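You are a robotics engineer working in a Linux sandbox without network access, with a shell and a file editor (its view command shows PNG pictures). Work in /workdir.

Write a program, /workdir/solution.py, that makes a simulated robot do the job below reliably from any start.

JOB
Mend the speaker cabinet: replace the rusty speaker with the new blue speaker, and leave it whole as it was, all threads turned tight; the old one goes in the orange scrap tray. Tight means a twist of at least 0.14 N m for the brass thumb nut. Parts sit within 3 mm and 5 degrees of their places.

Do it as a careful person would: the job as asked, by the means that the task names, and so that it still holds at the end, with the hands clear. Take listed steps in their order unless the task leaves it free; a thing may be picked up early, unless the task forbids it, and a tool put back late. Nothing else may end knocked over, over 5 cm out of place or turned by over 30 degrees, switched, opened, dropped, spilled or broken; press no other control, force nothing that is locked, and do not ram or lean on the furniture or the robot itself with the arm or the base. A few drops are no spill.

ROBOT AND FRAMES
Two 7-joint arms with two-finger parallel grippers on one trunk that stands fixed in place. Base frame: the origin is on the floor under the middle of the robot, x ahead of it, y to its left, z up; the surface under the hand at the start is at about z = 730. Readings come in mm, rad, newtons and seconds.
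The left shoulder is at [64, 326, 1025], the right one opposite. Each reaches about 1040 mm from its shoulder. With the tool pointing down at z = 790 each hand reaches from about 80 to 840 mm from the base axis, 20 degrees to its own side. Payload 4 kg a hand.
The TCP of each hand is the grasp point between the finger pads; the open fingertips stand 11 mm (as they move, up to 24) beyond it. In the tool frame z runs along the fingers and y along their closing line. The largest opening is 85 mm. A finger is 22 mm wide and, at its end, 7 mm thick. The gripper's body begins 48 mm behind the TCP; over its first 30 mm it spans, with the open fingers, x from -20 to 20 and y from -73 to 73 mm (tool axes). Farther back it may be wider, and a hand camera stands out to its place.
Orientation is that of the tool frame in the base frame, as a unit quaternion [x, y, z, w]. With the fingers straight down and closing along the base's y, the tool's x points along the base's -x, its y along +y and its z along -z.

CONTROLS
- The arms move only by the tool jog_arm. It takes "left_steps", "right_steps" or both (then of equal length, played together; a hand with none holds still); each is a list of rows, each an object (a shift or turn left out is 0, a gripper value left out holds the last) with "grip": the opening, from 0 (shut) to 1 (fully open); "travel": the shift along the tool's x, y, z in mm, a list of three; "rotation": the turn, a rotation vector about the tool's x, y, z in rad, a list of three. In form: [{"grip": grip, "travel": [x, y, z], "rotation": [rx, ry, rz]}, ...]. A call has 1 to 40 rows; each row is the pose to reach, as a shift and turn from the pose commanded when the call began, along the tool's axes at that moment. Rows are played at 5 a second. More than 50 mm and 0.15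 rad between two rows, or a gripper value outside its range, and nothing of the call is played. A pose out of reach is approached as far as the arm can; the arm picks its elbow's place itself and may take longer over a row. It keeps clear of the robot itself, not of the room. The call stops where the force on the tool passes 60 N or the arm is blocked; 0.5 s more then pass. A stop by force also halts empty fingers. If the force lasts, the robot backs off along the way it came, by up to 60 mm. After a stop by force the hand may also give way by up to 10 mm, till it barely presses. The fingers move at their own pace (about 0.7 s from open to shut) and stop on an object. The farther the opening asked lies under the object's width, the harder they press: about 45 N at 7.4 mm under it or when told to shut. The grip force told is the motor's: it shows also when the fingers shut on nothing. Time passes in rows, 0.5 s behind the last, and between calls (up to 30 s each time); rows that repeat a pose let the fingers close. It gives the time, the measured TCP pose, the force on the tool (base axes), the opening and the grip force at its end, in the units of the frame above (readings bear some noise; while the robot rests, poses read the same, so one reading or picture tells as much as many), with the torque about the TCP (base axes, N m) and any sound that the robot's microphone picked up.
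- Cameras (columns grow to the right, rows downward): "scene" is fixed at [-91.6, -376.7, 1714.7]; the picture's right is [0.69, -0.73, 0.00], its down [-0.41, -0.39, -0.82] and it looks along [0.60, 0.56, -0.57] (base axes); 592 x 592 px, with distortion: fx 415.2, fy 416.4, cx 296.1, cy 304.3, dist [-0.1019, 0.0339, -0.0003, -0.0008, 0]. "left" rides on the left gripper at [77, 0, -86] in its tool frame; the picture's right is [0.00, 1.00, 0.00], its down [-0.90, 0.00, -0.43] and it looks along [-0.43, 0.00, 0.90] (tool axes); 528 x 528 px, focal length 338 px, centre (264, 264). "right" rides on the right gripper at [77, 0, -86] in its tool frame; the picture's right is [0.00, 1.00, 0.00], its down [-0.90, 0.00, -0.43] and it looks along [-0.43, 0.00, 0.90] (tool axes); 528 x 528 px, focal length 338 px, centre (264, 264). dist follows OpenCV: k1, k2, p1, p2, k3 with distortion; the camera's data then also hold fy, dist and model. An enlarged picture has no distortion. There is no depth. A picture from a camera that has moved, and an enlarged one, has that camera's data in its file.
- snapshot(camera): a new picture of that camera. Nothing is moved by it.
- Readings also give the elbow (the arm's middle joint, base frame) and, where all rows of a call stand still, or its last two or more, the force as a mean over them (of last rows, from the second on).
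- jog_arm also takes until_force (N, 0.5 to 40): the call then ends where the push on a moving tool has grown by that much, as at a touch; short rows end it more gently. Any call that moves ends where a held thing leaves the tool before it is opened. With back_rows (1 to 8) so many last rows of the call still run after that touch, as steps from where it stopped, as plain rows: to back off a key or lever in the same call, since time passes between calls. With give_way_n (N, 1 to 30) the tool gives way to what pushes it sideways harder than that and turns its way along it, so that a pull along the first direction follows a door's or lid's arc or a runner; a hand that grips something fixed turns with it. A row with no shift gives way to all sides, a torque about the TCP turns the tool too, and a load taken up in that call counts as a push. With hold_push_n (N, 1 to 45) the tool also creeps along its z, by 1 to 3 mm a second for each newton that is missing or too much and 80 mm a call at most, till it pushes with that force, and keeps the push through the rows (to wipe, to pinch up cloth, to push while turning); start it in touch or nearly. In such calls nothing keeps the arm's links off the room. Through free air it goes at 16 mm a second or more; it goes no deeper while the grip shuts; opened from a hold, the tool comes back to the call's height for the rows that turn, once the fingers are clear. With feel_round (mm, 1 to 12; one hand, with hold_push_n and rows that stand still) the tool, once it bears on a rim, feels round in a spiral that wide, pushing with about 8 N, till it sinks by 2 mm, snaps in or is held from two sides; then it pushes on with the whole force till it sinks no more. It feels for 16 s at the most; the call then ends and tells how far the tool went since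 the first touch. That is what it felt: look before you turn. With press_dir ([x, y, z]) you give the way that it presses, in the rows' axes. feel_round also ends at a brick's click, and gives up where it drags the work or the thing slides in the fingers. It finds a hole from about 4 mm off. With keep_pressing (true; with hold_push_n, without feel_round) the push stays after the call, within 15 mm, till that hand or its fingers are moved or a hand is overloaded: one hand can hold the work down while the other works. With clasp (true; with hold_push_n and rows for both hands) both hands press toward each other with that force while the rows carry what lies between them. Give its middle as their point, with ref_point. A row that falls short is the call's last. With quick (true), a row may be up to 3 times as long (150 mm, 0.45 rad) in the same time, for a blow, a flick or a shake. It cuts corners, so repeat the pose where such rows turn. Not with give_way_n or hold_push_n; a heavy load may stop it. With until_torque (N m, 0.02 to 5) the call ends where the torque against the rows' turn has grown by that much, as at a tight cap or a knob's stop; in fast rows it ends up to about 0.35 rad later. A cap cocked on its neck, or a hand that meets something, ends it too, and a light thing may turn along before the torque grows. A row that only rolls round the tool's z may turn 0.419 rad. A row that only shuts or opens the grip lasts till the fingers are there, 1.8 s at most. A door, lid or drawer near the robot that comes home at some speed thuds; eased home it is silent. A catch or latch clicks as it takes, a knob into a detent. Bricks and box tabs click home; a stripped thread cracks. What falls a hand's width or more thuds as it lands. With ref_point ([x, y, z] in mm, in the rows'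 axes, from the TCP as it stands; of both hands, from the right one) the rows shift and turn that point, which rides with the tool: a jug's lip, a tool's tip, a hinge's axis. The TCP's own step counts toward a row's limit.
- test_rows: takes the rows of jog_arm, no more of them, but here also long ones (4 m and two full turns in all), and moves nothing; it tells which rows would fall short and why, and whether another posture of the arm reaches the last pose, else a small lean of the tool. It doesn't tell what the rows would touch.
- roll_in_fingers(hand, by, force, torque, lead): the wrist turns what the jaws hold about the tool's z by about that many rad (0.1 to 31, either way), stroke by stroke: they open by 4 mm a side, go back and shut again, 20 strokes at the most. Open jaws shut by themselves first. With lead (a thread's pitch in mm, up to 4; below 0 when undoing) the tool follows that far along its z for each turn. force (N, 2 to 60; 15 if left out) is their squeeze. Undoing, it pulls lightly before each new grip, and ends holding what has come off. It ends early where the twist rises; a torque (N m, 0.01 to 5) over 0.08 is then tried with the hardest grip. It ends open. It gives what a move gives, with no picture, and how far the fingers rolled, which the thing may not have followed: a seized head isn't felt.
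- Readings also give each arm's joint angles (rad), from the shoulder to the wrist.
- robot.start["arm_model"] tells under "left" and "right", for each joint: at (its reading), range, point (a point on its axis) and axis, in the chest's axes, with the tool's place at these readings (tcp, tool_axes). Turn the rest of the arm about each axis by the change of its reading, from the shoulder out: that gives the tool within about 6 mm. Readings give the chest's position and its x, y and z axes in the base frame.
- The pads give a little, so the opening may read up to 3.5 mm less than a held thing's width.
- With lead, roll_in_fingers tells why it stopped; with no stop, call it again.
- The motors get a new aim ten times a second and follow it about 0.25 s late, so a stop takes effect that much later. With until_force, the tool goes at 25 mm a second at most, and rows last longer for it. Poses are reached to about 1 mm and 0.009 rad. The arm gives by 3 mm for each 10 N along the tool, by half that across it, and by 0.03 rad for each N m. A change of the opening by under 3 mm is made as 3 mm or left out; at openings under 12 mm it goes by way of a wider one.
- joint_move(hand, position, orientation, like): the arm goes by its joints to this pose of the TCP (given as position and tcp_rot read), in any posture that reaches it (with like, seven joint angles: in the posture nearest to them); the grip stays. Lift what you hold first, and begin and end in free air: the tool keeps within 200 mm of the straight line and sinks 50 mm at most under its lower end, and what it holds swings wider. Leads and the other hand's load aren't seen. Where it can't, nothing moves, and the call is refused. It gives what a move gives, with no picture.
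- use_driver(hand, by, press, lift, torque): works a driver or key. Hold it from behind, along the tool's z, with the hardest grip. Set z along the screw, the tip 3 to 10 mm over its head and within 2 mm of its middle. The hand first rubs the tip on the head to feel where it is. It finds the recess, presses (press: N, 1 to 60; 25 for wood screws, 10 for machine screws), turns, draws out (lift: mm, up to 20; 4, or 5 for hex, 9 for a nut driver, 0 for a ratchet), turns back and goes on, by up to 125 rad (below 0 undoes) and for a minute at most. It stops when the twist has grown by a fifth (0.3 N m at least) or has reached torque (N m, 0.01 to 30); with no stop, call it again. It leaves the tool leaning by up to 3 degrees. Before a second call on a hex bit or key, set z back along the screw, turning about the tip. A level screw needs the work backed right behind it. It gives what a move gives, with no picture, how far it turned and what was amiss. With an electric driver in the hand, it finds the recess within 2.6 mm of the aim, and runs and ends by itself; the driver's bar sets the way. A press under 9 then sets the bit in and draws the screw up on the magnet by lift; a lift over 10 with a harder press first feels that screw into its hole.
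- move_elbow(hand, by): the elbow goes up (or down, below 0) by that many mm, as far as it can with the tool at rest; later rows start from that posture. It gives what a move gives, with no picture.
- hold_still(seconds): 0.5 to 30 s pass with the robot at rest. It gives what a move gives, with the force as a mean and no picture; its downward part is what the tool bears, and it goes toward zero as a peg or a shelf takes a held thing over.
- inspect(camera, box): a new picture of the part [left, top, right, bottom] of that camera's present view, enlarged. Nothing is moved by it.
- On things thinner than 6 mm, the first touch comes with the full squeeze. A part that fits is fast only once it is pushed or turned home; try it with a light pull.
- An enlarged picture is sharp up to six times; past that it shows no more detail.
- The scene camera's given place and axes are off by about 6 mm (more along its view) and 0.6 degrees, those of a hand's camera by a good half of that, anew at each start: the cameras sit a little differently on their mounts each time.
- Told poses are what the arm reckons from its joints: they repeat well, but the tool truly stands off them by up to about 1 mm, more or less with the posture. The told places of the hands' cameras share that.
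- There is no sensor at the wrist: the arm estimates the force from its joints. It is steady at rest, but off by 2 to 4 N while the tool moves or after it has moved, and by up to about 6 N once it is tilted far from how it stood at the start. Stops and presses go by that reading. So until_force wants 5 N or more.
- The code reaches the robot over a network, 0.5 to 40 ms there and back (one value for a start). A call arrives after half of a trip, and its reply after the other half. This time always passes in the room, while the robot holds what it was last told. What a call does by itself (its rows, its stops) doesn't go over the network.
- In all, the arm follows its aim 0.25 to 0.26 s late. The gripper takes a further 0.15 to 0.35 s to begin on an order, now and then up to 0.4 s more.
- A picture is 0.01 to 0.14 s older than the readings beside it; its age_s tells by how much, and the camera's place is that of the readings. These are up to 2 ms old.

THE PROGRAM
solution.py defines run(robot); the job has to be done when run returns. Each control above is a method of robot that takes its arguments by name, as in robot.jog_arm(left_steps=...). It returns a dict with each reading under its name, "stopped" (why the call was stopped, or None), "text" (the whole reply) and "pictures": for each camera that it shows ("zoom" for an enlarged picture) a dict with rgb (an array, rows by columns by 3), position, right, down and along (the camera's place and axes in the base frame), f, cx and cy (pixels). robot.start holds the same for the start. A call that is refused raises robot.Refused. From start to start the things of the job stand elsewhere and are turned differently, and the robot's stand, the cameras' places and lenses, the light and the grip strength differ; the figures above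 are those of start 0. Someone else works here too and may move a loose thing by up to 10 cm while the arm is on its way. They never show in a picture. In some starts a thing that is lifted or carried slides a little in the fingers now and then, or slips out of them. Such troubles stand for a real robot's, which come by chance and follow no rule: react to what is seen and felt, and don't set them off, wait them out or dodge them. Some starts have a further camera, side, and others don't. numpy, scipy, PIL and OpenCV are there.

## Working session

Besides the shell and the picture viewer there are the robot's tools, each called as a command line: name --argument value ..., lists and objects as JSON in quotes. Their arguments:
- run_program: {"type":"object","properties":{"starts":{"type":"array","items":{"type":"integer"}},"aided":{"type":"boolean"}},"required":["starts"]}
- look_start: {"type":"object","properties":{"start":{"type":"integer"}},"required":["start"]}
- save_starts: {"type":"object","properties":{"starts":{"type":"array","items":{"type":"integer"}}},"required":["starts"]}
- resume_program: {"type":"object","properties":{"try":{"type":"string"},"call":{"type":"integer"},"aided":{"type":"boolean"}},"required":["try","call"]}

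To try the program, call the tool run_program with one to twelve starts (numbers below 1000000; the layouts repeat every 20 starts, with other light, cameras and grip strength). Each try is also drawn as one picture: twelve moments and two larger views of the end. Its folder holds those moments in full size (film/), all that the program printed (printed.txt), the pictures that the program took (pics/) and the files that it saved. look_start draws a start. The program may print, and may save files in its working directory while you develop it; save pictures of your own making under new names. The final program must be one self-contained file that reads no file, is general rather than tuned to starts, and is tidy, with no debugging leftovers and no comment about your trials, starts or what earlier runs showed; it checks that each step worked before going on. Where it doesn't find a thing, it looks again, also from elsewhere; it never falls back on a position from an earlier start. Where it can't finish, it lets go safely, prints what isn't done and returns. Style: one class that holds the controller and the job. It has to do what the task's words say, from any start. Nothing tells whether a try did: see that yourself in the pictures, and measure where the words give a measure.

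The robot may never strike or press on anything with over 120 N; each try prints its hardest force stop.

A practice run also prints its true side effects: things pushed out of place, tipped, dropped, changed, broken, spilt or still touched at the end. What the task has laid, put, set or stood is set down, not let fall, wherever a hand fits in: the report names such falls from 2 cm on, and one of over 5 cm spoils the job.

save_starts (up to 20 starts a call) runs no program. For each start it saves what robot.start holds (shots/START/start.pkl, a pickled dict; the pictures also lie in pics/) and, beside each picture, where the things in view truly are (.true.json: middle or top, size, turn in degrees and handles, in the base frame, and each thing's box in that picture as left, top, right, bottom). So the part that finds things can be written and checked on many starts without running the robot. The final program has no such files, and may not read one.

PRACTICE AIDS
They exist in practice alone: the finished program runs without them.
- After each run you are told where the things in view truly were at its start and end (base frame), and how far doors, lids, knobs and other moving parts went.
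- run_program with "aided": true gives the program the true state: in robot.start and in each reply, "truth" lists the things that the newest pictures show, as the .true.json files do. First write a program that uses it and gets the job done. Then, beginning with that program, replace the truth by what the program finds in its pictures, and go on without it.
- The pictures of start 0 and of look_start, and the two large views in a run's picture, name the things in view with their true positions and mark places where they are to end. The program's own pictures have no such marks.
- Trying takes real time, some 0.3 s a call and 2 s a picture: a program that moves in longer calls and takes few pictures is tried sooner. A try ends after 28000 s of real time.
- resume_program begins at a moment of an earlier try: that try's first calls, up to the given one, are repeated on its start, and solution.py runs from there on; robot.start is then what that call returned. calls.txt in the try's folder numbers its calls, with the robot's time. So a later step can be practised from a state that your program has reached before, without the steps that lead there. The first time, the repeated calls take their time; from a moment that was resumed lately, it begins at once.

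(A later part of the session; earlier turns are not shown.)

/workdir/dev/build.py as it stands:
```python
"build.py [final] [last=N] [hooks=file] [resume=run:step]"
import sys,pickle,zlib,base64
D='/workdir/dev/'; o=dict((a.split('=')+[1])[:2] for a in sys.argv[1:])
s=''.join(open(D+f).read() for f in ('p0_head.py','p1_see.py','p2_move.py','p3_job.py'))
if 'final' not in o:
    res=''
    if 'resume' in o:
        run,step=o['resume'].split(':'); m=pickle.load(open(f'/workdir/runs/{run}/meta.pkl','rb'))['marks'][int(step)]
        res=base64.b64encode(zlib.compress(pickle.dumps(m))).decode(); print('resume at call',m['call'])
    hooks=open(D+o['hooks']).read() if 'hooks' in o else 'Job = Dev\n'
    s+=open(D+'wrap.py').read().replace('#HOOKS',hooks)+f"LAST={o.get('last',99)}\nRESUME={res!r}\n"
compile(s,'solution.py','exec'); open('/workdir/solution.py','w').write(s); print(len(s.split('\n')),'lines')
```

```bash
cd /workdir/dev; python3 build.py
```

```text
1275 lines
```

run_program --starts '[300,301,302,303,304,305,306,307,308,309,310,311]'

```text
start 300: the program ran to its end; ended at 1577 s after 751 calls; force stops 0; side effects: none; picture: runs/020_start300/film.png
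truly, at the start (base frame, mm): new blue speaker middle [736.0, -125.0, 766.0], turned -8.0 degrees; brass thumb nut middle [632.0, 239.0, 774.0], turned -90.0 degrees; brown back panel middle [681.0, 190.0, 818.0], turned -90.0 degrees; rusty speaker middle [681.0, 190.0, 782.0], turned -90.0 degrees; cab scrap top [568.0, -120.0, 746.0], turned -90.0 degrees; orange scrap tray middle [568.0, -120.0, 756.0], turned -90.0 degrees; black power plug middle [840.0, -79.0, 736.0], turned 0.0 degrees
truly, at the end (base frame, mm): new blue speaker middle [680.0, 188.0, 782.0], turned 0.0 degrees; brass thumb nut middle [631.0, 238.0, 774.0], turned 42.0 degrees; brown back panel middle [680.0, 189.0, 818.0], turned -90.0 degrees; rusty speaker middle [569.0, -121.0, 770.0], turned -90.0 degrees; cab scrap top [568.0, -120.0, 746.0], turned -90.0 degrees; cream speaker cabinet middle [669.0, 189.0, 779.0], turned -90.0 degrees; speaker cabinet work board middle [645.0, 190.0, 744.0], turned -90.0 degrees; orange scrap tray middle [568.0, -120.0, 756.0], turned -90.0 degrees
The cabinet is mended.
t 1576.5

start 301: the program ran to its end; ended at 1608 s after 746 calls; force stops 0; side effects: none; picture: runs/020_start301/film.png
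truly, at the start (base frame, mm): new blue speaker middle [813.0, -154.0, 766.0], turned -92.0 degrees; brass thumb nut middle [632.0, 189.0, 774.0], turned -90.0 degrees; brass thumb nut middle [632.0, 91.0, 774.0], turned -90.0 degrees; brown back panel middle [681.0, 140.0, 818.0], turned -90.0 degrees; rusty speaker middle [681.0, 140.0, 782.0], turned -90.0 degrees; cab scrap top [568.0, -170.0, 746.0], turned -90.0 degrees; orange scrap tray middle [568.0, -170.0, 756.0], turned -90.0 degrees; cream speaker cabinet middle [670.0, 140.0, 779.0], turned -90.0 degrees; speaker cabinet work board middle [646.0, 140.0, 744.0], turned -90.0 degrees
truly, at the end (base frame, mm): new blue speaker middle [680.0, 140.0, 782.0], turned -90.0 degrees; brass thumb nut middle [631.0, 189.0, 774.0], turned 19.0 degrees; brass thumb nut middle [631.0, 91.0, 774.0], turned 12.0 degrees; brown back panel middle [680.0, 140.0, 818.0], turned -90.0 degrees; rusty speaker middle [569.0, -171.0, 770.0], turned -90.0 degrees; cab scrap top [568.0, -170.0, 746.0], turned -90.0 degrees; cream speaker cabinet middle [669.0, 140.0, 779.0], turned -90.0 degrees; speaker cabinet work board middle [646.0, 140.0, 744.0], turned -90.0 degrees
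The cabinet is mended.
t 1608.5

start 302: the program ran to its end; ended at 1655 s after 780 calls; force stops 0; side effects: none; picture: runs/020_start302/film.png
truly, at the start (base frame, mm): new blue speaker middle [800.0, -152.0, 766.0], turned 5.0 degrees; brass thumb nut middle [632.0, 189.0, 774.0], turned -90.0 degrees; brass thumb nut middle [632.0, 91.0, 774.0], turned -90.0 degrees; brown back panel middle [681.0, 140.0, 818.0], turned -90.0 degrees; rusty speaker middle [681.0, 140.0, 782.0], turned -90.0 degrees; cab scrap top [568.0, -170.0, 746.0], turned -90.0 degrees; orange scrap tray middle [568.0, -170.0, 756.0], turned -90.0 degrees; cream speaker cabinet middle [670.0, 140.0, 779.0], turned -90.0 degrees; speaker cabinet work board middle [646.0, 140.0, 744.0], turned -90.0 degrees
truly, at the end (base frame, mm): new blue speaker middle [680.0, 140.0, 782.0], turned 0.0 degrees; brass thumb nut middle [631.0, 189.0, 774.0], turned -9.0 degrees; brass thumb nut middle [631.0, 91.0, 774.0], turned 28.0 degrees; brown back panel middle [680.0, 140.0, 818.0], turned -90.0 degrees; rusty speaker middle [568.0, -171.0, 770.0], turned -90.0 degrees; cab scrap top [568.0, -170.0, 746.0], turned -90.0 degrees; cream speaker cabinet middle [669.0, 140.0, 779.0], turned -90.0 degrees; speaker cabinet work board middle [646.0, 140.0, 744.0], turned -90.0 degrees
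The cabinet is mended.
t 1654.9

start 303: the program ran to its end; ended at 1619 s after 747 calls; force stops 0; side effects: none; picture: runs/020_start303/film.png
truly, at the start (base frame, mm): new blue speaker middle [744.0, -159.0, 766.0], turned 48.0 degrees; brass thumb nut middle [632.0, 189.0, 774.0], turned -90.0 degrees; brass thumb nut middle [632.0, 91.0, 774.0], turned -90.0 degrees; brown back panel middle [681.0, 140.0, 818.0], turned -90.0 degrees; rusty speaker middle [681.0, 140.0, 782.0], turned -90.0 degrees; cab scrap top [568.0, -170.0, 746.0], turned -90.0 degrees; orange scrap tray middle [568.0, -170.0, 756.0], turned -90.0 degrees; cream speaker cabinet middle [670.0, 140.0, 779.0], turned -90.0 degrees; speaker cabinet work board middle [646.0, 140.0, 744.0], turned -90.0 degrees; black power plug middle [840.0, -130.0, 736.0], turned 0.0 degrees
truly, at the end (base frame, mm): new blue speaker middle [682.0, 140.0, 782.0], turned 90.0 degrees; brass thumb nut middle [632.0, 189.0, 774.0], turned 35.0 degrees; brass thumb nut middle [632.0, 91.0, 774.0], turned 29.0 degrees; brown back panel middle [681.0, 140.0, 818.0], turned -90.0 degrees; rusty speaker middle [569.0, -171.0, 770.0], turned -90.0 degrees; cab scrap top [568.0, -170.0, 746.0], turned -90.0 degrees; cream speaker cabinet middle [670.0, 140.0, 779.0], turned -90.0 degrees; speaker cabinet work board middle [646.0, 140.0, 744.0], turned -90.0 degrees
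The cabinet is mended.
t 1618.9

start 304: the program ran to its end; ended at 1606 s after 760 calls; force stops 0; side effects: none; picture: runs/020_start304/film.png
truly, at the start (base frame, mm): new blue speaker middle [744.0, -128.0, 766.0], turned -31.0 degrees; brass thumb nut middle [632.0, 189.0, 774.0], turned -90.0 degrees; brass thumb nut middle [632.0, 91.0, 774.0], turned -90.0 degrees; brown back panel middle [681.0, 140.0, 818.0], turned -90.0 degrees; rusty speaker middle [681.0, 140.0, 782.0], turned -90.0 degrees; cab scrap top [568.0, -170.0, 746.0], turned -90.0 degrees; orange scrap tray middle [568.0, -170.0, 756.0], turned -90.0 degrees; cream speaker cabinet middle [670.0, 140.0, 779.0], turned -90.0 degrees; speaker cabinet work board middle [646.0, 140.0, 744.0], turned -90.0 degrees; black power plug middle [840.0, -130.0, 736.0], turned 0.0 degrees
truly, at the end (base frame, mm): new blue speaker middle [680.0, 140.0, 782.0], turned 0.0 degrees; brass thumb nut middle [632.0, 189.0, 774.0], turned 37.0 degrees; brass thumb nut middle [632.0, 91.0, 774.0], turned 28.0 degrees; brown back panel middle [681.0, 140.0, 818.0], turned -90.0 degrees; rusty speaker middle [568.0, -171.0, 770.0], turned -90.0 degrees; cab scrap top [568.0, -170.0, 746.0], turned -90.0 degrees; cream speaker cabinet middle [670.0, 140.0, 779.0], turned -90.0 degrees; speaker cabinet work board middle [646.0, 140.0, 744.0], turned -90.0 degrees
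Setback: the new speaker slipped out of the fingers.
Setback: the back panel slipped out of the fingers.
The cabinet is mended.
t 1605.5

start 305: the program ran to its end; ended at 1740 s after 849 calls; force stops 0; side effects: none; picture: runs/020_start305/film.png
truly, at the start (base frame, mm): new blue speaker middle [737.0, 25.0, 766.0], turned 99.0 degrees; brass thumb nut middle [632.0, 289.0, 774.0], turned -90.0 degrees; brass thumb nut middle [632.0, 191.0, 774.0], turned -90.0 degrees; brown back panel middle [681.0, 240.0, 818.0], turned -90.0 degrees; rusty speaker middle [681.0, 240.0, 782.0], turned -90.0 degrees; cab scrap top [568.0, -70.0, 746.0], turned -90.0 degrees; orange scrap tray middle [568.0, -70.0, 756.0], turned -90.0 degrees; cream speaker cabinet middle [670.0, 240.0, 779.0], turned -90.0 degrees; speaker cabinet work board middle [646.0, 240.0, 744.0], turned -90.0 degrees
truly, at the end (base frame, mm): new blue speaker middle [682.0, 240.0, 782.0], turned 90.0 degrees; brass thumb nut middle [633.0, 289.0, 774.0], turned 46.0 degrees; brass thumb nut middle [633.0, 191.0, 774.0], turned 169.0 degrees; brown back panel middle [682.0, 240.0, 818.0], turned -90.0 degrees; rusty speaker middle [569.0, -70.0, 770.0], turned -90.0 degrees; cab scrap top [568.0, -70.0, 746.0], turned -90.0 degrees; cream speaker cabinet middle [671.0, 240.0, 779.0], turned -90.0 degrees; speaker cabinet work board middle [647.0, 240.0, 744.0], turned -90.0 degrees; orange scrap tray middle [568.0, -70.0, 756.0], turned -90.0 degrees
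Setback: nut 4 is no longer where it was.
Setback: nut 4 is no longer where it was.
The cabinet is mended.
t 1739.9

start 306: the program ran to its end; ended at 1552 s after 740 calls; force stops 0; side effects: none; picture: runs/020_start306/film.png
truly, at the start (base frame, mm): new blue speaker middle [736.0, -50.0, 766.0], turned -90.0 degrees; brass thumb nut middle [632.0, 239.0, 774.0], turned -90.0 degrees; brass thumb nut middle [632.0, 141.0, 774.0], turned -90.0 degrees; brown back panel middle [681.0, 190.0, 818.0], turned -90.0 degrees; rusty speaker middle [681.0, 190.0, 782.0], turned -90.0 degrees; cab scrap top [568.0, -120.0, 746.0], turned -90.0 degrees; cream speaker cabinet middle [670.0, 190.0, 779.0], turned -90.0 degrees; speaker cabinet work board middle [646.0, 190.0, 744.0], turned -90.0 degrees; orange scrap tray middle [568.0, -120.0, 756.0], turned -90.0 degrees
truly, at the end (base frame, mm): new blue speaker middle [681.0, 190.0, 782.0], turned -90.0 degrees; brass thumb nut middle [632.0, 238.0, 774.0], turned 42.0 degrees; brass thumb nut middle [632.0, 140.0, 774.0], turned 33.0 degrees; brown back panel middle [681.0, 189.0, 818.0], turned -90.0 degrees; rusty speaker middle [569.0, -120.0, 770.0], turned -90.0 degrees; cab scrap top [568.0, -120.0, 746.0], turned -90.0 degrees; cream speaker cabinet middle [670.0, 189.0, 779.0], turned -90.0 degrees; speaker cabinet work board middle [647.0, 190.0, 744.0], turned -90.0 degrees; orange scrap tray middle [568.0, -120.0, 756.0], turned -90.0 degrees
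The cabinet is mended.
t 1551.8

start 307: the program ran to its end; ended at 1877 s after 927 calls; force stops 0; side effects: none; picture: runs/020_start307/film.png
truly, at the start (base frame, mm): new blue speaker middle [760.0, -193.0, 766.0], turned 170.0 degrees; brass thumb nut middle [632.0, 139.0, 774.0], turned -90.0 degrees; brass thumb nut middle [632.0, 41.0, 774.0], turned -90.0 degrees; brown back panel middle [681.0, 90.0, 818.0], turned -90.0 degrees; rusty speaker middle [681.0, 90.0, 782.0], turned -90.0 degrees; cab scrap top [568.0, -220.0, 746.0], turned -90.0 degrees; cream speaker cabinet middle [670.0, 90.0, 779.0], turned -90.0 degrees; speaker cabinet work board middle [646.0, 90.0, 744.0], turned -90.0 degrees; orange scrap tray middle [568.0, -220.0, 756.0], turned -90.0 degrees
truly, at the end (base frame, mm): new blue speaker middle [682.0, 89.0, 782.0], turned 180.0 degrees; brass thumb nut middle [632.0, 137.0, 774.0], turned -54.0 degrees; brass thumb nut middle [632.0, 39.0, 774.0], turned 26.0 degrees; brown back panel middle [681.0, 88.0, 818.0], turned -90.0 degrees; rusty speaker middle [569.0, -220.0, 770.0], turned -90.0 degrees; cab scrap top [568.0, -220.0, 746.0], turned -90.0 degrees; cream speaker cabinet middle [670.0, 88.0, 779.0], turned -90.0 degrees; speaker cabinet work board middle [647.0, 89.0, 744.0], turned -90.0 degrees; purple jack plug middle [840.0, 372.0, 736.0], turned -180.0 degrees
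The cabinet is mended.
t 1877.0

start 308: the program ran to its end; ended at 1599 s after 745 calls; force stops 0; side effects: none; picture: runs/020_start308/film.png
truly, at the start (base frame, mm): new blue speaker middle [759.0, -155.0, 766.0], turned -79.0 degrees; brass thumb nut middle [632.0, 189.0, 774.0], turned -90.0 degrees; brass thumb nut middle [632.0, 91.0, 774.0], turned -90.0 degrees; brown back panel middle [681.0, 140.0, 818.0], turned -90.0 degrees; rusty speaker middle [681.0, 140.0, 782.0], turned -90.0 degrees; cab scrap top [568.0, -170.0, 746.0], turned -90.0 degrees; orange scrap tray middle [568.0, -170.0, 756.0], turned -90.0 degrees; cream speaker cabinet middle [670.0, 140.0, 779.0], turned -90.0 degrees; speaker cabinet work board middle [646.0, 140.0, 744.0], turned -90.0 degrees; black power plug middle [840.0, -130.0, 736.0], turned 0.0 degrees
truly, at the end (base frame, mm): new blue speaker middle [681.0, 139.0, 782.0], turned -90.0 degrees; brass thumb nut middle [631.0, 188.0, 774.0], turned 38.0 degrees; brass thumb nut middle [631.0, 90.0, 774.0], turned 32.0 degrees; brown back panel middle [680.0, 139.0, 818.0], turned -90.0 degrees; rusty speaker middle [568.0, -171.0, 770.0], turned -90.0 degrees; cab scrap top [568.0, -170.0, 746.0], turned -90.0 degrees; cream speaker cabinet middle [669.0, 139.0, 779.0], turned -90.0 degrees; speaker cabinet work board middle [646.0, 140.0, 744.0], turned -90.0 degrees
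The cabinet is mended.
t 1599.2

start 309: the program ran to its end; ended at 1597 s after 742 calls; force stops 0; side effects: none; picture: runs/020_start309/film.png
truly, at the start (base frame, mm): new blue speaker middle [741.0, -134.0, 766.0], turned -115.0 degrees; brass thumb nut middle [632.0, 189.0, 774.0], turned -90.0 degrees; brass thumb nut middle [632.0, 91.0, 774.0], turned -90.0 degrees; brown back panel middle [681.0, 140.0, 818.0], turned -90.0 degrees; rusty speaker middle [681.0, 140.0, 782.0], turned -90.0 degrees; cab scrap top [568.0, -170.0, 746.0], turned -90.0 degrees; cream speaker cabinet middle [670.0, 140.0, 779.0], turned -90.0 degrees; speaker cabinet work board middle [646.0, 140.0, 744.0], turned -90.0 degrees; orange scrap tray middle [568.0, -170.0, 756.0], turned -90.0 degrees
truly, at the end (base frame, mm): new blue speaker middle [681.0, 139.0, 782.0], turned -90.0 degrees; brass thumb nut middle [631.0, 188.0, 774.0], turned 38.0 degrees; brass thumb nut middle [631.0, 90.0, 774.0], turned 32.0 degrees; brown back panel middle [680.0, 139.0, 818.0], turned -90.0 degrees; rusty speaker middle [568.0, -170.0, 770.0], turned -90.0 degrees; cab scrap top [568.0, -170.0, 746.0], turned -90.0 degrees; cream speaker cabinet middle [669.0, 139.0, 779.0], turned -90.0 degrees; speaker cabinet work board middle [646.0, 140.0, 744.0], turned -90.0 degrees
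The cabinet is mended.
t 1597.4

start 310: the program ran to its end; ended at 1542 s after 740 calls; force stops 0; side effects: none; picture: runs/020_start310/film.png
truly, at the start (base frame, mm): new blue speaker middle [743.0, -79.0, 766.0], turned -17.0 degrees; brass thumb nut middle [632.0, 239.0, 774.0], turned -90.0 degrees; brass thumb nut middle [632.0, 141.0, 774.0], turned -90.0 degrees; brown back panel middle [681.0, 190.0, 818.0], turned -90.0 degrees; rusty speaker middle [681.0, 190.0, 782.0], turned -90.0 degrees; cab scrap top [568.0, -120.0, 746.0], turned -90.0 degrees; cream speaker cabinet middle [670.0, 190.0, 779.0], turned -90.0 degrees; speaker cabinet work board middle [646.0, 190.0, 744.0], turned -90.0 degrees; orange scrap tray middle [568.0, -120.0, 756.0], turned -90.0 degrees; purple jack plug middle [840.0, 472.0, 736.0], turned -180.0 degrees
truly, at the end (base frame, mm): new blue speaker middle [681.0, 189.0, 782.0], turned 0.0 degrees; brass thumb nut middle [632.0, 238.0, 774.0], turned 39.0 degrees; brass thumb nut middle [632.0, 140.0, 774.0], turned 35.0 degrees; brown back panel middle [681.0, 189.0, 818.0], turned -90.0 degrees; rusty speaker middle [569.0, -120.0, 770.0], turned -90.0 degrees; cab scrap top [568.0, -120.0, 746.0], turned -90.0 degrees; cream speaker cabinet middle [670.0, 189.0, 779.0], turned -90.0 degrees; speaker cabinet work board middle [646.0, 190.0, 744.0], turned -90.0 degrees; orange scrap tray middle [568.0, -120.0, 756.0], turned -90.0 degrees
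The cabinet is mended.
t 1542.2

start 311: the program ran to its end; ended at 1567 s after 748 calls; force stops 0; side effects: none; picture: runs/020_start311/film.png
truly, at the start (base frame, mm): new blue speaker middle [755.0, -169.0, 766.0], turned 72.0 degrees; brass thumb nut middle [632.0, 189.0, 774.0], turned -90.0 degrees; brass thumb nut middle [632.0, 91.0, 774.0], turned -90.0 degrees; brown back panel middle [681.0, 140.0, 818.0], turned -90.0 degrees; rusty speaker middle [681.0, 140.0, 782.0], turned -90.0 degrees; cab scrap top [568.0, -170.0, 746.0], turned -90.0 degrees; cream speaker cabinet middle [670.0, 140.0, 779.0], turned -90.0 degrees; speaker cabinet work board middle [646.0, 140.0, 744.0], turned -90.0 degrees; orange scrap tray middle [568.0, -170.0, 756.0], turned -90.0 degrees
truly, at the end (base frame, mm): new blue speaker middle [681.0, 140.0, 782.0], turned 90.0 degrees; brass thumb nut middle [631.0, 189.0, 774.0], turned 36.0 degrees; brass thumb nut middle [631.0, 91.0, 774.0], turned 28.0 degrees; brown back panel middle [680.0, 140.0, 818.0], turned -90.0 degrees; rusty speaker middle [568.0, -170.0, 770.0], turned -90.0 degrees; cab scrap top [568.0, -170.0, 746.0], turned -90.0 degrees; cream speaker cabinet middle [669.0, 140.0, 779.0], turned -90.0 degrees; speaker cabinet work board middle [646.0, 140.0, 744.0], turned -90.0 degrees
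The cabinet is mended.
t 1566.8
```

```bash
cd /workdir/dev; cp /workdir/solution.py sol_020.py; python3 an.py 020 | cut -c1-230
```

```text
020_start300 Tmax 0.32 short (-2.3, 0.3)
020_start301 Tmax 0.31 short (-2.2, 0.5)
020_start302 Tmax 0.36 short (-1.7, 8.1) s13:register cabinet=0.56
  s12 c642 > measure nut 1 False [679.7 482.9 762.8] lean 47.2 [640, 644] 0.03 0.03 0.03 0.03 0.04 0.02 0.03 0.05 0.01 0.03 0.02 0.03 0.03 0.01 0.05 0.03
  s12 c652 > measure nut 1 True [640.7 446.7 750.7] lean 89.2 head 19 [650, 654] 0.77 0.81 0.59 0.52 0.36 0.33 0.35 0.39 
  s12 c656 > refine nut 1 True [640.7 446.6 750.7] lean 89.2 head 19 [658] 0.95
020_start303 Tmax 0.33 short (-1.0, 1.0)
020_start304 Tmax 0.35 short (-1.3, 0.4)
  s8 c415 r jog_ 2 [677.9 138.2 863.4] [40.5 15.  -0.2] F [1.  0.  0.3] T 0.08 w 3.5 {'until_force': 15} ['stopped in row 1 (right hand): the held thing left the tool; the commanded pose is now the measured one']
  s8 c415 RuntimeError: the new speaker slipped out of the fingers
  s14 c722 l jog_ 2 [553.1 430.3 867.9] [-89.3   0.2  -0. ] F [-0.2 -0.5  0.6] T -0.22 w 0.0  ['stopped in row 2 (left hand): the held thing left the tool; the commanded pose is now the measured one']
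  s14 c722 RuntimeError: the back panel slipped out of the fingers
020_start305 Tmax 0.4 short (-1.7, 0.6) s13:register cabinet=0.65
  s9 c439 > refine nut 4 False [689.1 425.5 754.5] lean 0.3 [441] 0.00
  s9 c439 RuntimeError: nut 4 is no longer where it was
  s9 c452 > measure nut 4 False [696.2 422.9 736.5] lean 134.9 [450, 454] 0.00 0.00 0.00 0.00 0.00 0.00 0.00 0.00 0.00 0.00 0.00 0.00 0.00 0.00 0.00 0.00
  s9 c466 > measure nut 4 True [749.9 402.8 755.1] lean 179.3 head 139 [462, 468] 0.80 0.81 0.25 0.39 0.25 0.33 0.27 0.2
  s9 c473 > refine nut 4 True [750.  402.6 755.1] lean 179.3 head 139 [475] 0.95
  s9 c498 > measure nut 4 True [689.6 425.2 751.9] lean 90.6 head -79 [494, 500] 0.87 0.89 0.29 0.51 0.29 0.38 0.25 0.42
  s9 c505 > refine nut 4 False [689.4 422.2 751.9] lean 90.6 [507] 0.00
  s9 c505 RuntimeError: nut 4 is no longer where it was
  s9 c519 > measure nut 4 True [689.7 425.3 751.9] lean 90.0 head -79 [517, 521] 0.89 0.89 0.27 0.30 0.28 0.26 0.28 0.36
  s9 c526 > refine nut 4 False [690.5 421.5 751.9] lean 90.0 [528] 0.00
020_start306 Tmax 0.33 short (-0.7, 0.4)
020_start307 Tmax 0.87 short (-1.1, 5.1)
  s11 c648 > refine nut 2 False [730.4  40.2 814.8] lean 0.2 [652] 0.50
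  s12 c766 > measure nut 1 False [687.7 425.4 765.2] lean 135.1 [764, 768] 0.00 0.00 0.00 0.00 0.00 0.00 0.01 0.01 0.00 0.00 0.00 0.00 0.00 0.00 0.01 0.00
  s12 c776 > measure nut 1 True [758.7 351.8 754.7] lean 179.8 head -7 [774, 778] 0.90 0.90 0.38 0.37 0.42 0.40 0.32 0.31
  s12 c781 > refine nut 1 True [758.6 351.8 754.7] lean 179.8 head -7 [783] 0.97
  s12 c803 > measure nut 1 True [690.2 422.9 751.6] lean 90.7 head -71 [801, 805] 0.39 0.44 0.42 0.61 0.29 0.56 0.93 0.44
  s12 c808 > refine nut 1 True [690.2 423.  751.6] lean 90.7 head -72 [810] 0.92
020_start308 Tmax 0.35 short (-1.4, 0.3)
020_start309 Tmax 0.49 short (-1.7, 0.1)
020_start310 Tmax 0.4 short (-2.6, 0.5)
020_start311 Tmax 0.43 short (-0.6, 0.4)
```

View /workdir/runs/020_start307/film.png

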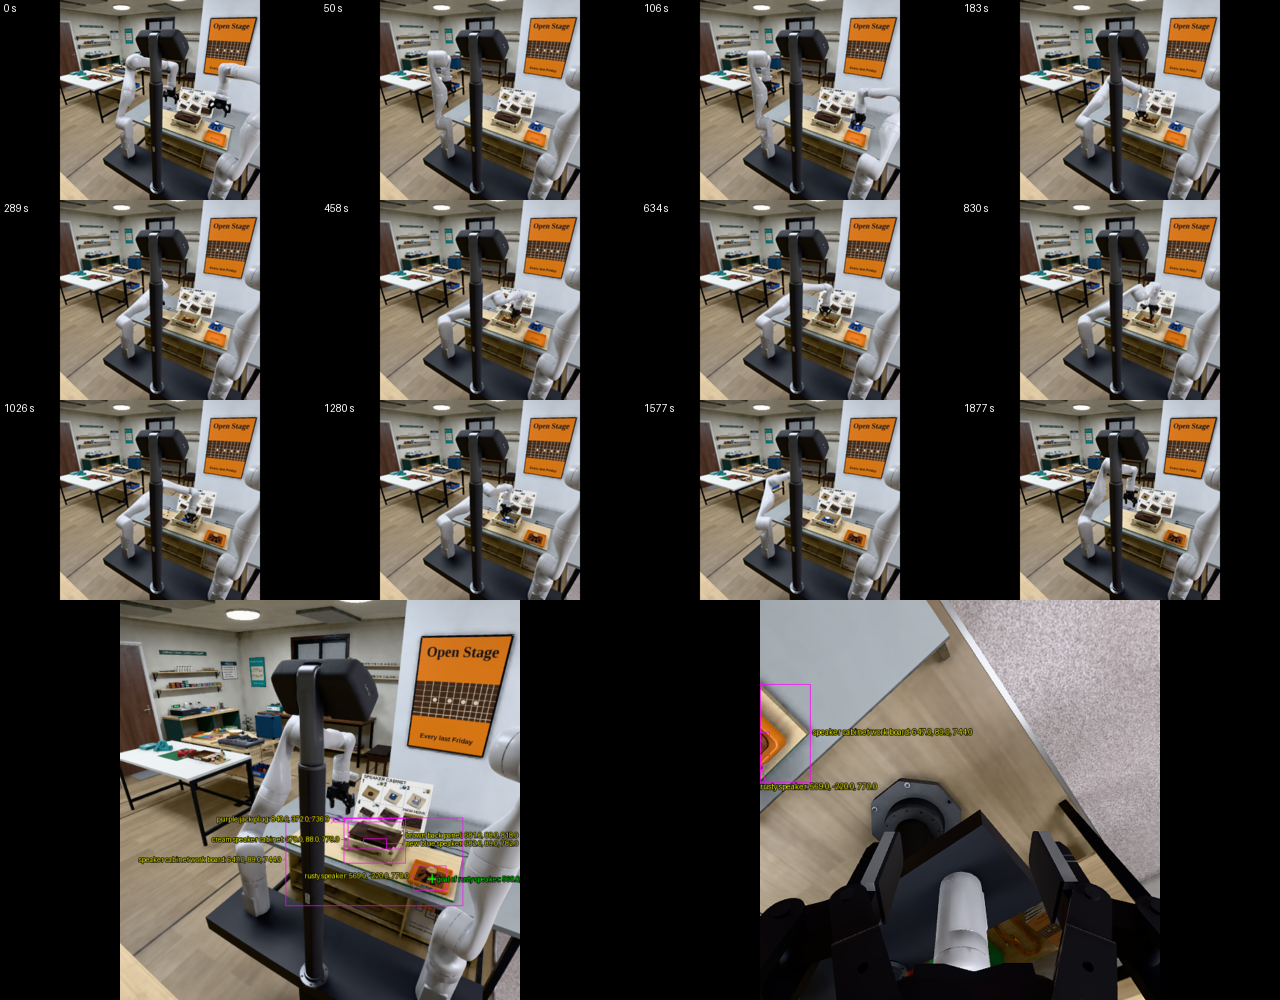

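```bash
cd /workdir/runs; awk '/==== step 11/,/==== step 12/' 020_start307/log.txt | sed -E 's/ q \[[^]]*\]//' | cut -c1-250 | grep -v search | head -130 | awk 'NR>8' | cut -c1-215
```

```text
   > refine nut 2 True [691.2 374.6 754.5] yaw 0.0 lean 0.4 head 137 [642] 0.81
 643 1311.6 l jog_ 6 [687.7 377.4 776.1] [-35.8  15.    0. ] F [-2.3 -0.8 -0.1] T 0.25 w 33.2 {'until_force': 8} 
 644 1312.9 l jog_ 1 [687.8 377.5 776.4] [-35.9  14.9   0.1] F [-2.5 -0.9  0. ] T 0.25 w 19.2  
 645 1315.0 l jog_ 8 [688.3 376.7 794. ] [-35.9  14.9   0.1] F [-2.   0.1 -0.3] T -0.02 w 19.2  
 646 1316.0 l jog_ 2 [687.1 377.2 861.3] [-35.8  14.9  -0. ] F [-3.4  0.5 -0.6] T 0.09 w 19.2  
 647 1318.5 l jog_ 9 [728.3  44.2 861.1] [-63.6  14.8   0.3] F [-1.3 -0.8  0.9] T 0.09 w 19.2  
 648 1320.0 l jog_ 2 [729.   44.3 837.4] [-63.6  14.7   0.3] F [-0.5 -1.   1.1] T 0.07 w 19.2 {'until_force': 15} 
   > refine the stud True [730.4  39.5 759.3] yaw 0.2 lean 0.0 head 0 [650] 0.86
   > refine nut 2 False [730.4  40.2 814.8] yaw -27.6 lean 0.2 head 155 [652] 0.50
 653 1323.2 l jog_ 3 [728.1  43.  813.4] [-63.5  14.3   0.3] F [-2.8 -0.7 -0.4] T 0.17 w 19.2  
 654 1325.3 l jog_ 9 [728.6  43.1 800.8] [-63.4  14.2   0.2] F [-0.3  0.4  1. ] T 0.11 w 18.1 {'until_force': 5} ["stopped in row 8 (left hand): the force on the tool changed by as much as was asked; the commanded p
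   short -0.9 [ 0.3 -0.2]
 655 1326.4 l jog_ 1 [728.6  43.  800.8] [-63.4  14.3   0.2] F [-0.3 -0.3  0.8] T 0.11 w 30.0  
 656 1330.2 l jog_16 [726.9  36.  803.8] [51.8 15.   0. ] F [-4.4 -0.6 -2.2] T -0.02 w 30.0  
 657 1331.6 l jog_ 1 [727.1  36.2 804.6] [51.7 14.9 -0.1] F [-3.5 -0.9 -1.6] T 0.10 w 19.6  
 658 1336.1 l jog_20 [730.4  45.4 804.3] [-91.3  15.2  -0.2] F [-3.3  0.8  2.5] T 0.12 w 19.6  
 659 1336.8 l jog_ 1 [730.9  45.3 804. ] [-98.2  15.4  -0.1] F [-3.3  1.4  3.3] T 0.23 w 19.6  
 660 1337.7 l jog_ 1 [730.4  44.6 803. ] [-98.2  15.4  -0.1] F [-2.7 -0.7  0.4] T 0.23 w 29.3  
 661 1342.2 l jog_20 [726.4  36.5 803.7] [44.6 14.8 -0.2] F [-2.9 -0.1 -0.2] T 0.03 w 29.3  
 662 1342.9 l jog_ 1 [727.6  35.9 804.2] [51.8 14.8 -0.3] F [-2.3 -0.1 -1.6] T -0.07 w 29.3  
 663 1344.0 l jog_ 1 [727.2  36.  804.4] [51.7 14.8 -0.3] F [-2.3  0.6  0. ] T 0.08 w 18.1  
 664 1348.6 l jog_20 [730.3  45.6 803.8] [-91.3  15.2  -0.1] F [-2.5  2.5  3.1] T 0.14 w 18.1  
 665 1349.3 l jog_ 1 [731.1  45.7 803.8] [-98.5  15.2  -0.2] F [-2.1  0.4  3.3] T -0.02 w 18.1  
 666 1350.8 l jog_ 1 [731.   45.7 803.7] [-98.7  15.2  -0.2] F [-0.4 -1.8  0.4] T 0.00 w 29.3  
 667 1355.3 l jog_20 [727.   36.2 803.9] [44.8 14.7 -0.1] F [-1.6 -1.1 -0.6] T 0.11 w 29.3  
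 668 1356.2 l jog_ 1 [727.5  36.2 803.6] [51.7 14.8 -0.2] F [-1.8  0.3  0.9] T 0.06 w 29.3  
 669 1357.3 l jog_ 1 [726.9  35.9 803.4] [51.7 14.8 -0.2] F [-1.3 -0.4  0.4] T -0.02 w 19.2  
 670 1362.3 l jog_20 [730.4  44.5 802.8] [-91.3  15.1   0. ] F [-1.8 -0.1  1.9] T 0.10 w 18.4  
 671 1363.0 l jog_ 1 [730.9  44.4 802.8] [-98.5  15.   -0. ] F [-1.9 -0.1  1.8] T 0.11 w 18.4  
 672 1364.2 l jog_ 1 [730.4  44.4 802.1] [-98.5  15.   -0. ] F [-2.   0.3  0. ] T 0.14 w 29.3  
 673 1368.7 l jog_20 [726.8  35.7 804.1] [44.4 14.9  0.1] F [-2.5 -0.1 -0.6] T -0.04 w 29.3  
 674 1369.4 l jog_ 1 [726.8  35.7 803.3] [51.7 14.9 -0.1] F [-2.8 -2.   0.4] T 0.03 w 29.3  
 675 1371.1 l jog_ 1 [726.9  36.1 803. ] [51.7 15.   0.1] F [-2.5 -1.8  0.2] T 0.00 w 19.6  
 676 1375.7 l jog_20 [730.4  45.2 802.7] [-91.5  15.1   0. ] F [-3.9  2.8  1.3] T 0.16 w 19.2  
 677 1376.4 l jog_ 1 [731.   45.2 802.5] [-98.4  15.2   0.1] F [-3.   1.7  0.7] T 0.12 w 19.2  
 678 1377.5 l jog_ 1 [730.8  44.2 802. ] [-98.4  15.2   0.1] F [-1.6  0.1  0.7] T 0.07 w 29.3  
 679 1382.0 l jog_20 [726.6  35.9 803.1] [44.4 15.1  0. ] F [-2.7 -0.3  0.4] T 0.03 w 29.3  
 680 1382.8 l jog_ 1 [726.9  35.7 803.6] [51.6 14.6  0.1] F [-2.8 -0.2 -1. ] T -0.08 w 29.3  
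 681 1384.1 l jog_ 1 [726.8  35.8 803.3] [51.6 14.6  0.1] F [-2.7 -0.8 -0.6] T -0.01 w 19.2  
 682 1388.6 l jog_20 [730.3  45.7 803. ] [-91.1  15.2  -0.1] F [-2.7  2.1  1.9] T 0.20 w 19.2  
 683 1389.3 l jog_ 1 [731.   45.7 802.8] [-98.2  15.   -0.1] F [-2.9  2.2  2.5] T 0.14 w 19.2  
 684 1390.4 l jog_ 1 [730.8  44.9 801.7] [-98.4  15.3   0.1] F [-1.8 -0.9  1.5] T 0.15 w 29.3  
 685 1395.0 l jog_20 [726.6  36.2 803.4] [44.7 14.8 -0.3] F [-2.3 -2.3 -2.2] T 0.11 w 29.3  
 686 1395.8 l jog_ 1 [727.2  35.4 802.6] [51.4 14.9 -0.1] F [-3.2 -1.7 -1.6] T -0.05 w 29.3  
 687 1397.1 l jog_ 1 [726.9  35.7 802.8] [51.5 14.9 -0. ] F [-3.3 -1.9 -1.3] T -0.01 w 18.1  
 688 1401.7 l jog_20 [730.5  45.6 802.4] [-91.5  15.2  -0. ] F [-3.4  2.   2.2] T 0.17 w 18.1  
 689 1402.4 l jog_ 1 [730.9  45.1 802. ] [-98.5  15.   -0.2] F [-4.3  1.4  1.8] T 0.24 w 18.1  
 690 1403.3 l jog_ 1 [730.7  44.1 801.3] [-98.5  15.1  -0.1] F [-2.4 -0.4 -0.4] T 0.15 w 29.3  
 691 1407.8 l jog_20 [726.7  35.9 802.4] [44.6 14.8 -0.2] F [-2.5 -1.8 -1.8] T 0.01 w 29.3  
 692 1408.5 l jog_ 1 [727.4  35.2 802.1] [51.7 15.   0.1] F [-3.1 -0.8 -1.1] T -0.05 w 29.3  
 693 1410.2 l jog_ 1 [727.   35.9 803.4] [51.8 14.9 -0.1] F [-5.4  0.9  1.3] T -0.13 w 19.2  
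 694 1415.2 l jog_20 [730.5  43.7 803. ] [-91.3  15.3   0.2] F [-2.9  1.4  2.8] T 0.13 w 18.4  
 695 1415.9 l jog_ 1 [731.   43.7 802.9] [-98.3  15.4   0.2] F [-2.7  1.9  4.2] T 0.10 w 18.4  
 696 1417.0 l jog_ 1 [730.7  43.8 800.8] [-98.4  15.4   0.2] F [-1.3 -0.4  1.1] T 0.08 w 29.6  
 697 1421.7 l jog_20 [727.   36.3 801.7] [44.5 14.9 -0.1] F [-1.9  0.2 -1.3] T -0.04 w 29.3  
 698 1422.5 l jog_ 1 [727.2  35.5 801.8] [51.5 14.9 -0. ] F [-2.5 -0.2 -2.1] T 0.02 w 29.3  
 699 1424.3 l jog_ 1 [727.1  36.  802.7] [51.7 14.9 -0.1] F [-4.4  0.5 -0.9] T 0.07 w 19.6  
 700 1429.0 l jog_20 [730.5  45.2 802.1] [-91.2  15.4  -0.1] F [-2.8  2.8  1.5] T 0.18 w 19.2  
 701 1429.7 l jog_ 1 [731.1  45.1 802.4] [-98.2  15.2  -0.2] F [-5.3  2.3  1.4] T 0.11 w 19.2  
 702 1430.8 l jog_ 1 [730.7  44.5 801. ] [-98.2  15.2  -0.2] F [-2.6 -0.7 -0.1] T 0.21 w 29.3  
 703 1435.3 l jog_20 [726.7  35.9 801.3] [44.5 14.8 -0.3] F [-2.5 -1.4 -0.9] T -0.10 w 29.3  
 704 1436.1 l jog_ 1 [727.7  36.2 802. ] [51.6 14.8 -0.3] F [-2.4  0.  -0.9] T 0.05 w 29.3  
 705 1437.9 l jog_ 1 [726.6  35.5 801.8] [51.7 14.8 -0.2] F [-5.7  0.5  0.4] T 0.07 w 19.6  
 706 1442.6 l jog_20 [730.4  46.  801.2] [-91.1  15.   -0. ] F [-2.1  1.5  3.3] T 0.09 w 19.2  
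 707 1443.4 l jog_ 1 [731.4  45.9 801.3] [-98.3  15.3  -0. ] F [-1.9  2.4  2.1] T 0.19 w 19.2  
 708 1444.5 l jog_ 1 [730.9  44.5 800. ] [-98.3  15.3  -0. ] F [-1.9 -0.5  0.4] T 0.26 w 29.3  
 709 1449.0 l jog_20 [726.3  36.3 801.9] [44.6 14.8 -0.2] F [-2.4 -0.8 -1.5] T 0.16 w 29.3  
 710 1449.7 l jog_ 1 [727.5  35.5 801.8] [51.8 14.8 -0.3] F [-2.3  0.4 -1.7] T 0.00 w 29.3  
 711 1451.1 l jog_ 1 [727.   35.7 801.6] [51.9 14.7 -0.3] F [-5.3  1.9 -1. ] T -0.02 w 18.1  
 712 1455.6 l jog_20 [730.7  45.6 801.1] [-91.2  15.2   0.1] F [-2.3  2.9  1.5] T 0.12 w 18.1  
 713 1456.4 l jog_ 1 [731.3  45.5 800.9] [-98.3  15.2  -0. ] F [-3.1  3.1  1.6] T 0.21 w 18.1  
 714 1457.3 l jog_ 1 [731.   44.  799.7] [-98.3  15.2  -0. ] F [-2.2  0.5  1.1] T 0.33 w 29.3  
 715 1461.9 l jog_20 [727.2  36.  801.4] [44.4 14.7 -0.2] F [-3.  -2.2 -0.2] T 0.02 w 29.3  
 716 1462.6 l jog_ 1 [727.1  34.6 801.7] [51.9 14.7 -0.4] F [-2.6 -0.6 -0.1] T -0.17 w 29.3  
 717 1463.8 l jog_ 1 [726.8  35.5 801.3] [51.9 14.8 -0.2] F [-2.7 -0.6 -0.3] T -0.14 w 19.2  
 718 1468.3 l jog_20 [730.5  44.2 800.8] [-91.3  15.    0.1] F [-1.7  0.2  1.9] T 0.11 w 18.1  
 719 1469.1 l jog_ 1 [731.2  44.2 800.8] [-98.3  15.2  -0.2] F [-2.4  0.9  3.6] T 0.06 w 18.1  
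 720 1470.3 l jog_ 1 [730.9  44.3 800.1] [-98.3  15.2  -0.1] F [-1.7  0.4  0.9] T 0.10 w 29.3  
 721 1474.8 l jog_20 [726.6  35.3 801. ] [44.4 14.6 -0. ] F [-3.2 -0.2 -2.6] T -0.07 w 29.3  
 722 1475.5 l jog_ 1 [727.5  35.6 801.3] [51.6 14.6 -0.1] F [-2.5 -0.8 -1.2] T -0.04 w 29.3  
 723 1476.8 l jog_ 1 [727.   35.6 800.8] [51.7 14.8 -0. ] F [-4.6  0.4  0. ] T -0.02 w 19.2  
 724 1481.3 l jog_20 [730.4  44.3 800.6] [-91.4  15.3   0. ] F [-0.8  0.1  2.6] T 0.03 w 18.1  
 725 1482.1 l jog_ 1 [730.9  44.3 800.6] [-98.2  15.3  -0. ] F [-2.8  0.2  4.5] T 0.19 w 18.1  
 726 1483.2 l jog_ 1 [730.9  44.1 799.4] [-98.2  15.3  -0. ] F [-2.9  0.3  1.2] T 0.15 w 29.3  
 727 1487.7 l jog_20 [726.6  35.5 801.3] [44.6 14.8 -0.2] F [-3.7 -1.6 -0.7] T 0.05 w 29.3  
 728 1488.4 l jog_ 1 [727.1  34.6 800.2] [51.8 14.9 -0.2] F [-3.3 -2.6 -1.6] T 0.03 w 29.3  
 729 1490.3 l jog_ 1 [727.   35.5 801.2] [51.8 15.   0. ] F [-4.9 -0.4 -1. ] T 0.06 w 19.6  
 730 1494.8 l jog_20 [730.6  44.  800.6] [-91.4  15.2  -0.1] F [-2.8  0.   1.8] T 0.04 w 18.4  
 731 1495.5 l jog_ 1 [731.   43.9 800.6] [-98.3  15.2  -0. ] F [-3.3 -0.6  1.4] T 0.03 w 18.4  
 732 1496.6 l jog_ 1 [731.   44.1 799.5] [-98.3  15.2  -0. ] F [-1.7 -1.  -0.2] T 0.05 w 29.3  
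 733 1499.3 l jog_11 [729.3  39.1 799.3] [-23.4   3.2  -0.2] F [-1.4  0.7  0.5] T 0.01 w 29.3  
 734 1505.0 l roll 0 [730.5  40.  799.4] [-52.    2.9   1.3] F [-1.2  0.7  0.4] T 0.01 w 28.9  ['fingers rolled: 0.506', 'strokes: 1']
 735 1505.8 l jog_ 1 [730.4  40.  799.3] [-52.    2.9   1.3] F [-1.3  0.7  0.4] T 0.00 w 28.9  
 736 1509.3 l jog_14 [726.5  34.9 800. ] [51.5 15.   0.2] F [-1.8 -1.9 -1.7] T -0.01 w 28.9  
 737 1510.6 l jog_ 1 [726.7  35.3 799.6] [51.5 15.2  0.2] F [-1.5 -1.3 -1.5] T -0.02 w 18.1  
 738 1515.1 l jog_20 [730.7  45.6 799.4] [-91.5  14.8  -0.1] F [-1.7  1.2  3.4] T 0.07 w 18.1  
 739 1515.8 l jog_ 1 [731.4  45.4 799.2] [-98.1  14.8  -0.1] F [-1.9  2.8  1.5] T 0.22 w 18.1  
 740 1517.2 l jog_ 1 [730.8  43.9 798. ] [-98.6  14.8  -0.2] F [-1.3 -0.3  0.3] T 0.12 w 29.3  
 741 1519.9 l jog_11 [729.   39.6 797.6] [-23.4   2.6  -0. ] F [-3.1 -1.2 -2.4] T -0.04 w 29.3  
 742 1525.3 l roll 0 [731.   40.2 798.3] [-52.1   2.4   1.3] F [-2.7 -0.9 -0.9] T 0.07 w 29.3  ['fingers rolled: 0.506', 'strokes: 1']
 743 1526.0 l jog_ 1 [731.   40.2 798.2] [-52.1   2.3   1.3] F [-2.8 -1.  -0.9] T 0.08 w 29.3  
 744 1529.3 l jog_14 [726.1  34.8 799.5] [51.5 15.  -0.1] F [-1.6 -0.5 -0.6] T 0.08 w 29.3  
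 745 1530.6 l jog_ 1 [727.2  36.1 798.7] [51.4 15.1 -0.1] F [ 0.3 -0.4  0.4] T -0.12 w 18.1  
 746 1535.2 l jog_20 [730.6  45.4 798.6] [-90.6  15.   -0.1] F [-0.7  1.2  0.9] T 0.34 w 18.4  
 747 1535.9 l jog_ 1 [731.1  45.3 798.7] [-97.9  15.   -0.1] F [ 1.1  0.2 -0.2] T 0.32 w 19.2  
 748 1537.0 l jog_ 1 [731.   44.3 799.4] [-98.4  15.1   0. ] F [-3.  -0.7 -0.1] T 0.16 w 29.3  
 749 1539.7 l jog_11 [728.8  40.6 798.1] [-23.2   2.9   0. ] F [-1.8 -1.4 -0.9] T 0.07 w 29.3  
 750 1552.1 l roll 0 [729.3  40.7 798.7] [-46.6   3.1   0.6] F [-2.  -0.3  1.4] T 0.06 w 29.3  ['fingers rolled: 0.192', 'strokes: 2', 'stopped: the twist at the wrist rose to the torque asked for']
 751 1552.8 l jog_ 1 [729.3  40.7 798.6] [-46.6   3.1   0.6] F [-2.1 -0.1  1.5] T 0.07 w 29.3  
 752 1553.6 l jog_ 1 [729.   41.1 832.8] [-46.4   3.    0.6] F [-1.9 -0.4 -1.6] T 0.12 w 29.3  
 753 1554.3 l jog_ 1 [729.9  40.7 836.9] [-46.6   3.1   0.6] F [-1.3  0.3 -0.8] T 0.02 w 29.3  
 754 1555.6 l jog_ 1 [730.   40.7 837.3] [-46.6   3.1   0.6] F [-1.3  0.4 -0.8] T -0.01 w 85.1  
 755 1556.6 l jog_ 2 [717.1  50.5 847.7] [-43.3   9.9  -0. ] F [-3.4  0.3 -1.7] T 0.05 w 85.1  
 758 1560.5 l jog_11 [717.1  29.5 848.1] [36.5  9.8 -0.1] F [-0.1  1.1 -0.1] T -0.07 w 85.1  
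   > measure nut 2 True [730.3  39.6 774.7] yaw 0.0 lean 0.3 head 61 [757, 760] 0.90 0.87 0.60 0.49 0.42 0.32 0.43 0.44 0.91 0.87 0.49 0.49 0.23 0.27 0.45 0.25
==== step 12 call 760
```

```bash
cd /workdir/runs; grep -B16 -A8 "short 8.1" 020_start302/log.txt | sed -E 's/ q \[[^]]*\]//' | cut -c1-200
```

```text
   search nut 1 654 0.1s 0.81 [639.9 446.9 752.2] l90
   > measure nut 1 True [640.7 446.7 750.7] yaw -160.9 lean 89.2 head 19 [650, 654] 0.77 0.81 0.59 0.52 0.36 0.33 0.35 0.39 0.78 0.81 0.60 0.52 0.24 0.42 0.30 0.32
 655 1401.0 l jog_ 1 [641.  441.2 815.2] [91.1 -0.2  0. ] F [-0.6  0.4  0. ] T 0.06 w 27.3  
 656 1403.7 l jog_11 [648.7 450.3 807.1] [ 19.3 -22.1   0.2] F [-2.3 -0.5  0. ] T -0.04 w 27.3  
   > refine nut 1 True [640.7 446.6 750.7] yaw -160.8 lean 89.2 head 19 [658] 0.95
 659 1406.8 l jog_ 6 [649.1 449.5 771.2] [ 19.4 -22.2   0.2] F [-0.8  0.5  0.4] T 0.26 w 27.3 {'until_force': 8} 
 660 1408.1 l jog_ 1 [649.7 448.9 771.6] [ 18.9 -21.8   0. ] F [-0.7 -0.1  0.1] T 0.07 w 18.1  
 661 1410.2 l jog_ 8 [649.4 449.1 789.3] [ 18.9 -21.7  -0. ] F [-2.  -1.1 -1.2] T -0.18 w 18.1  
 662 1411.0 l jog_ 1 [649.  448.9 797.2] [ 18.9 -21.8   0. ] F [-1.9 -0.6 -1.5] T -0.04 w 18.1  
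 663 1413.3 l jog_ 9 [693.1 474.2 811.2] [-37.2  -0.    0.1] F [-0.9 -1.  -2.2] T -0.09 w 18.1  
 664 1415.8 l jog_ 9 [676.  487.4 786.2] [-38.   67.2   0.9] F [-1.7 -0.3 -0.2] T 0.24 w 18.1  
 665 1416.7 l jog_ 1 [676.3 487.6 777.6] [-36.5  67.4  -0.8] F [ 0.4  0.  -1.4] T 0.20 w 18.1 {'until_force': 15} 
 666 1418.3 l jog_11 [676.2 488.  772.4] [-36.5  66.9  -0.6] F [-1.4 -0.1  0.7] T 0.31 w 18.1 {'until_force': 5} ["stopped in row 5 (left hand): the force on the tool changed by as much as was asked; 
 667 1419.5 l jog_ 8 [676.5 487.9 772.2] [-36.3  66.9  -0.6] F [-0.9 -1.   0.8] T 0.29 w 18.1 {'until_force': 5} ["stopped in row 3 (left hand): the force on the tool changed by as much as was asked; 
 668 1420.9 l jog_ 8 [676.5 487.8 771.9] [-36.7  66.6  -0. ] F [-0.6 -0.3  0.7] T 0.15 w 18.1 {'until_force': 6} ["stopped in row 4 (left hand): the force on the tool changed by as much as was asked; 
 669 1422.2 l jog_ 7 [676.1 487.4 771.9] [-36.8  66.5  -0.3] F [-2.1 -0.3  2.3] T 0.18 w 18.1 {'until_force': 8} ["stopped in row 4 (left hand): the force on the tool changed by as much as was asked; 
   short 8.1 [0.  0.1]
 670 1423.4 l jog_ 1 [676.2 487.6 772.8] [-36.9  67.2   0.2] F [-0.6  0.   3. ] T 0.05 w 30.0  
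 671 1424.1 l jog_ 1 [675.2 488.2 806. ] [-37.   67.5   0.2] F [-1.7  0.  -1.5] T 0.28 w 30.0  
 672 1426.5 l jog_ 9 [692.2 475.1 814.1] [-37.2   0.7   0.4] F [-0.3  1.3 -0.3] T 0.08 w 30.0  
 673 1427.3 l jog_ 1 [692.3 474.9 810.5] [-37.2   0.5  -0.3] F [-0.7 -0.1 -0.9] T 0.20 w 30.0 {'until_force': 15} 
 674 1428.9 l jog_ 1 [693.1 475.3 810.3] [-37.2   0.4  -0.4] F [-1.8 -0.1 -0.9] T 0.12 w 85.3  
 675 1429.8 l jog_ 2 [687.6 479.6 836.8] [-47.3   0.3   0.1] F [-0.3 -0.1  0.8] T 0.02 w 85.3  
   search nut 1 677 0.0s 0.88 [693.3 475.4 754.2] l0
 678 1436.3 l jog_20 [694.8 472.5 836.9] [96.8  0.2 -0. ] F [-1.3 -1.  -2.2] T 0.07 w 85.3  
```

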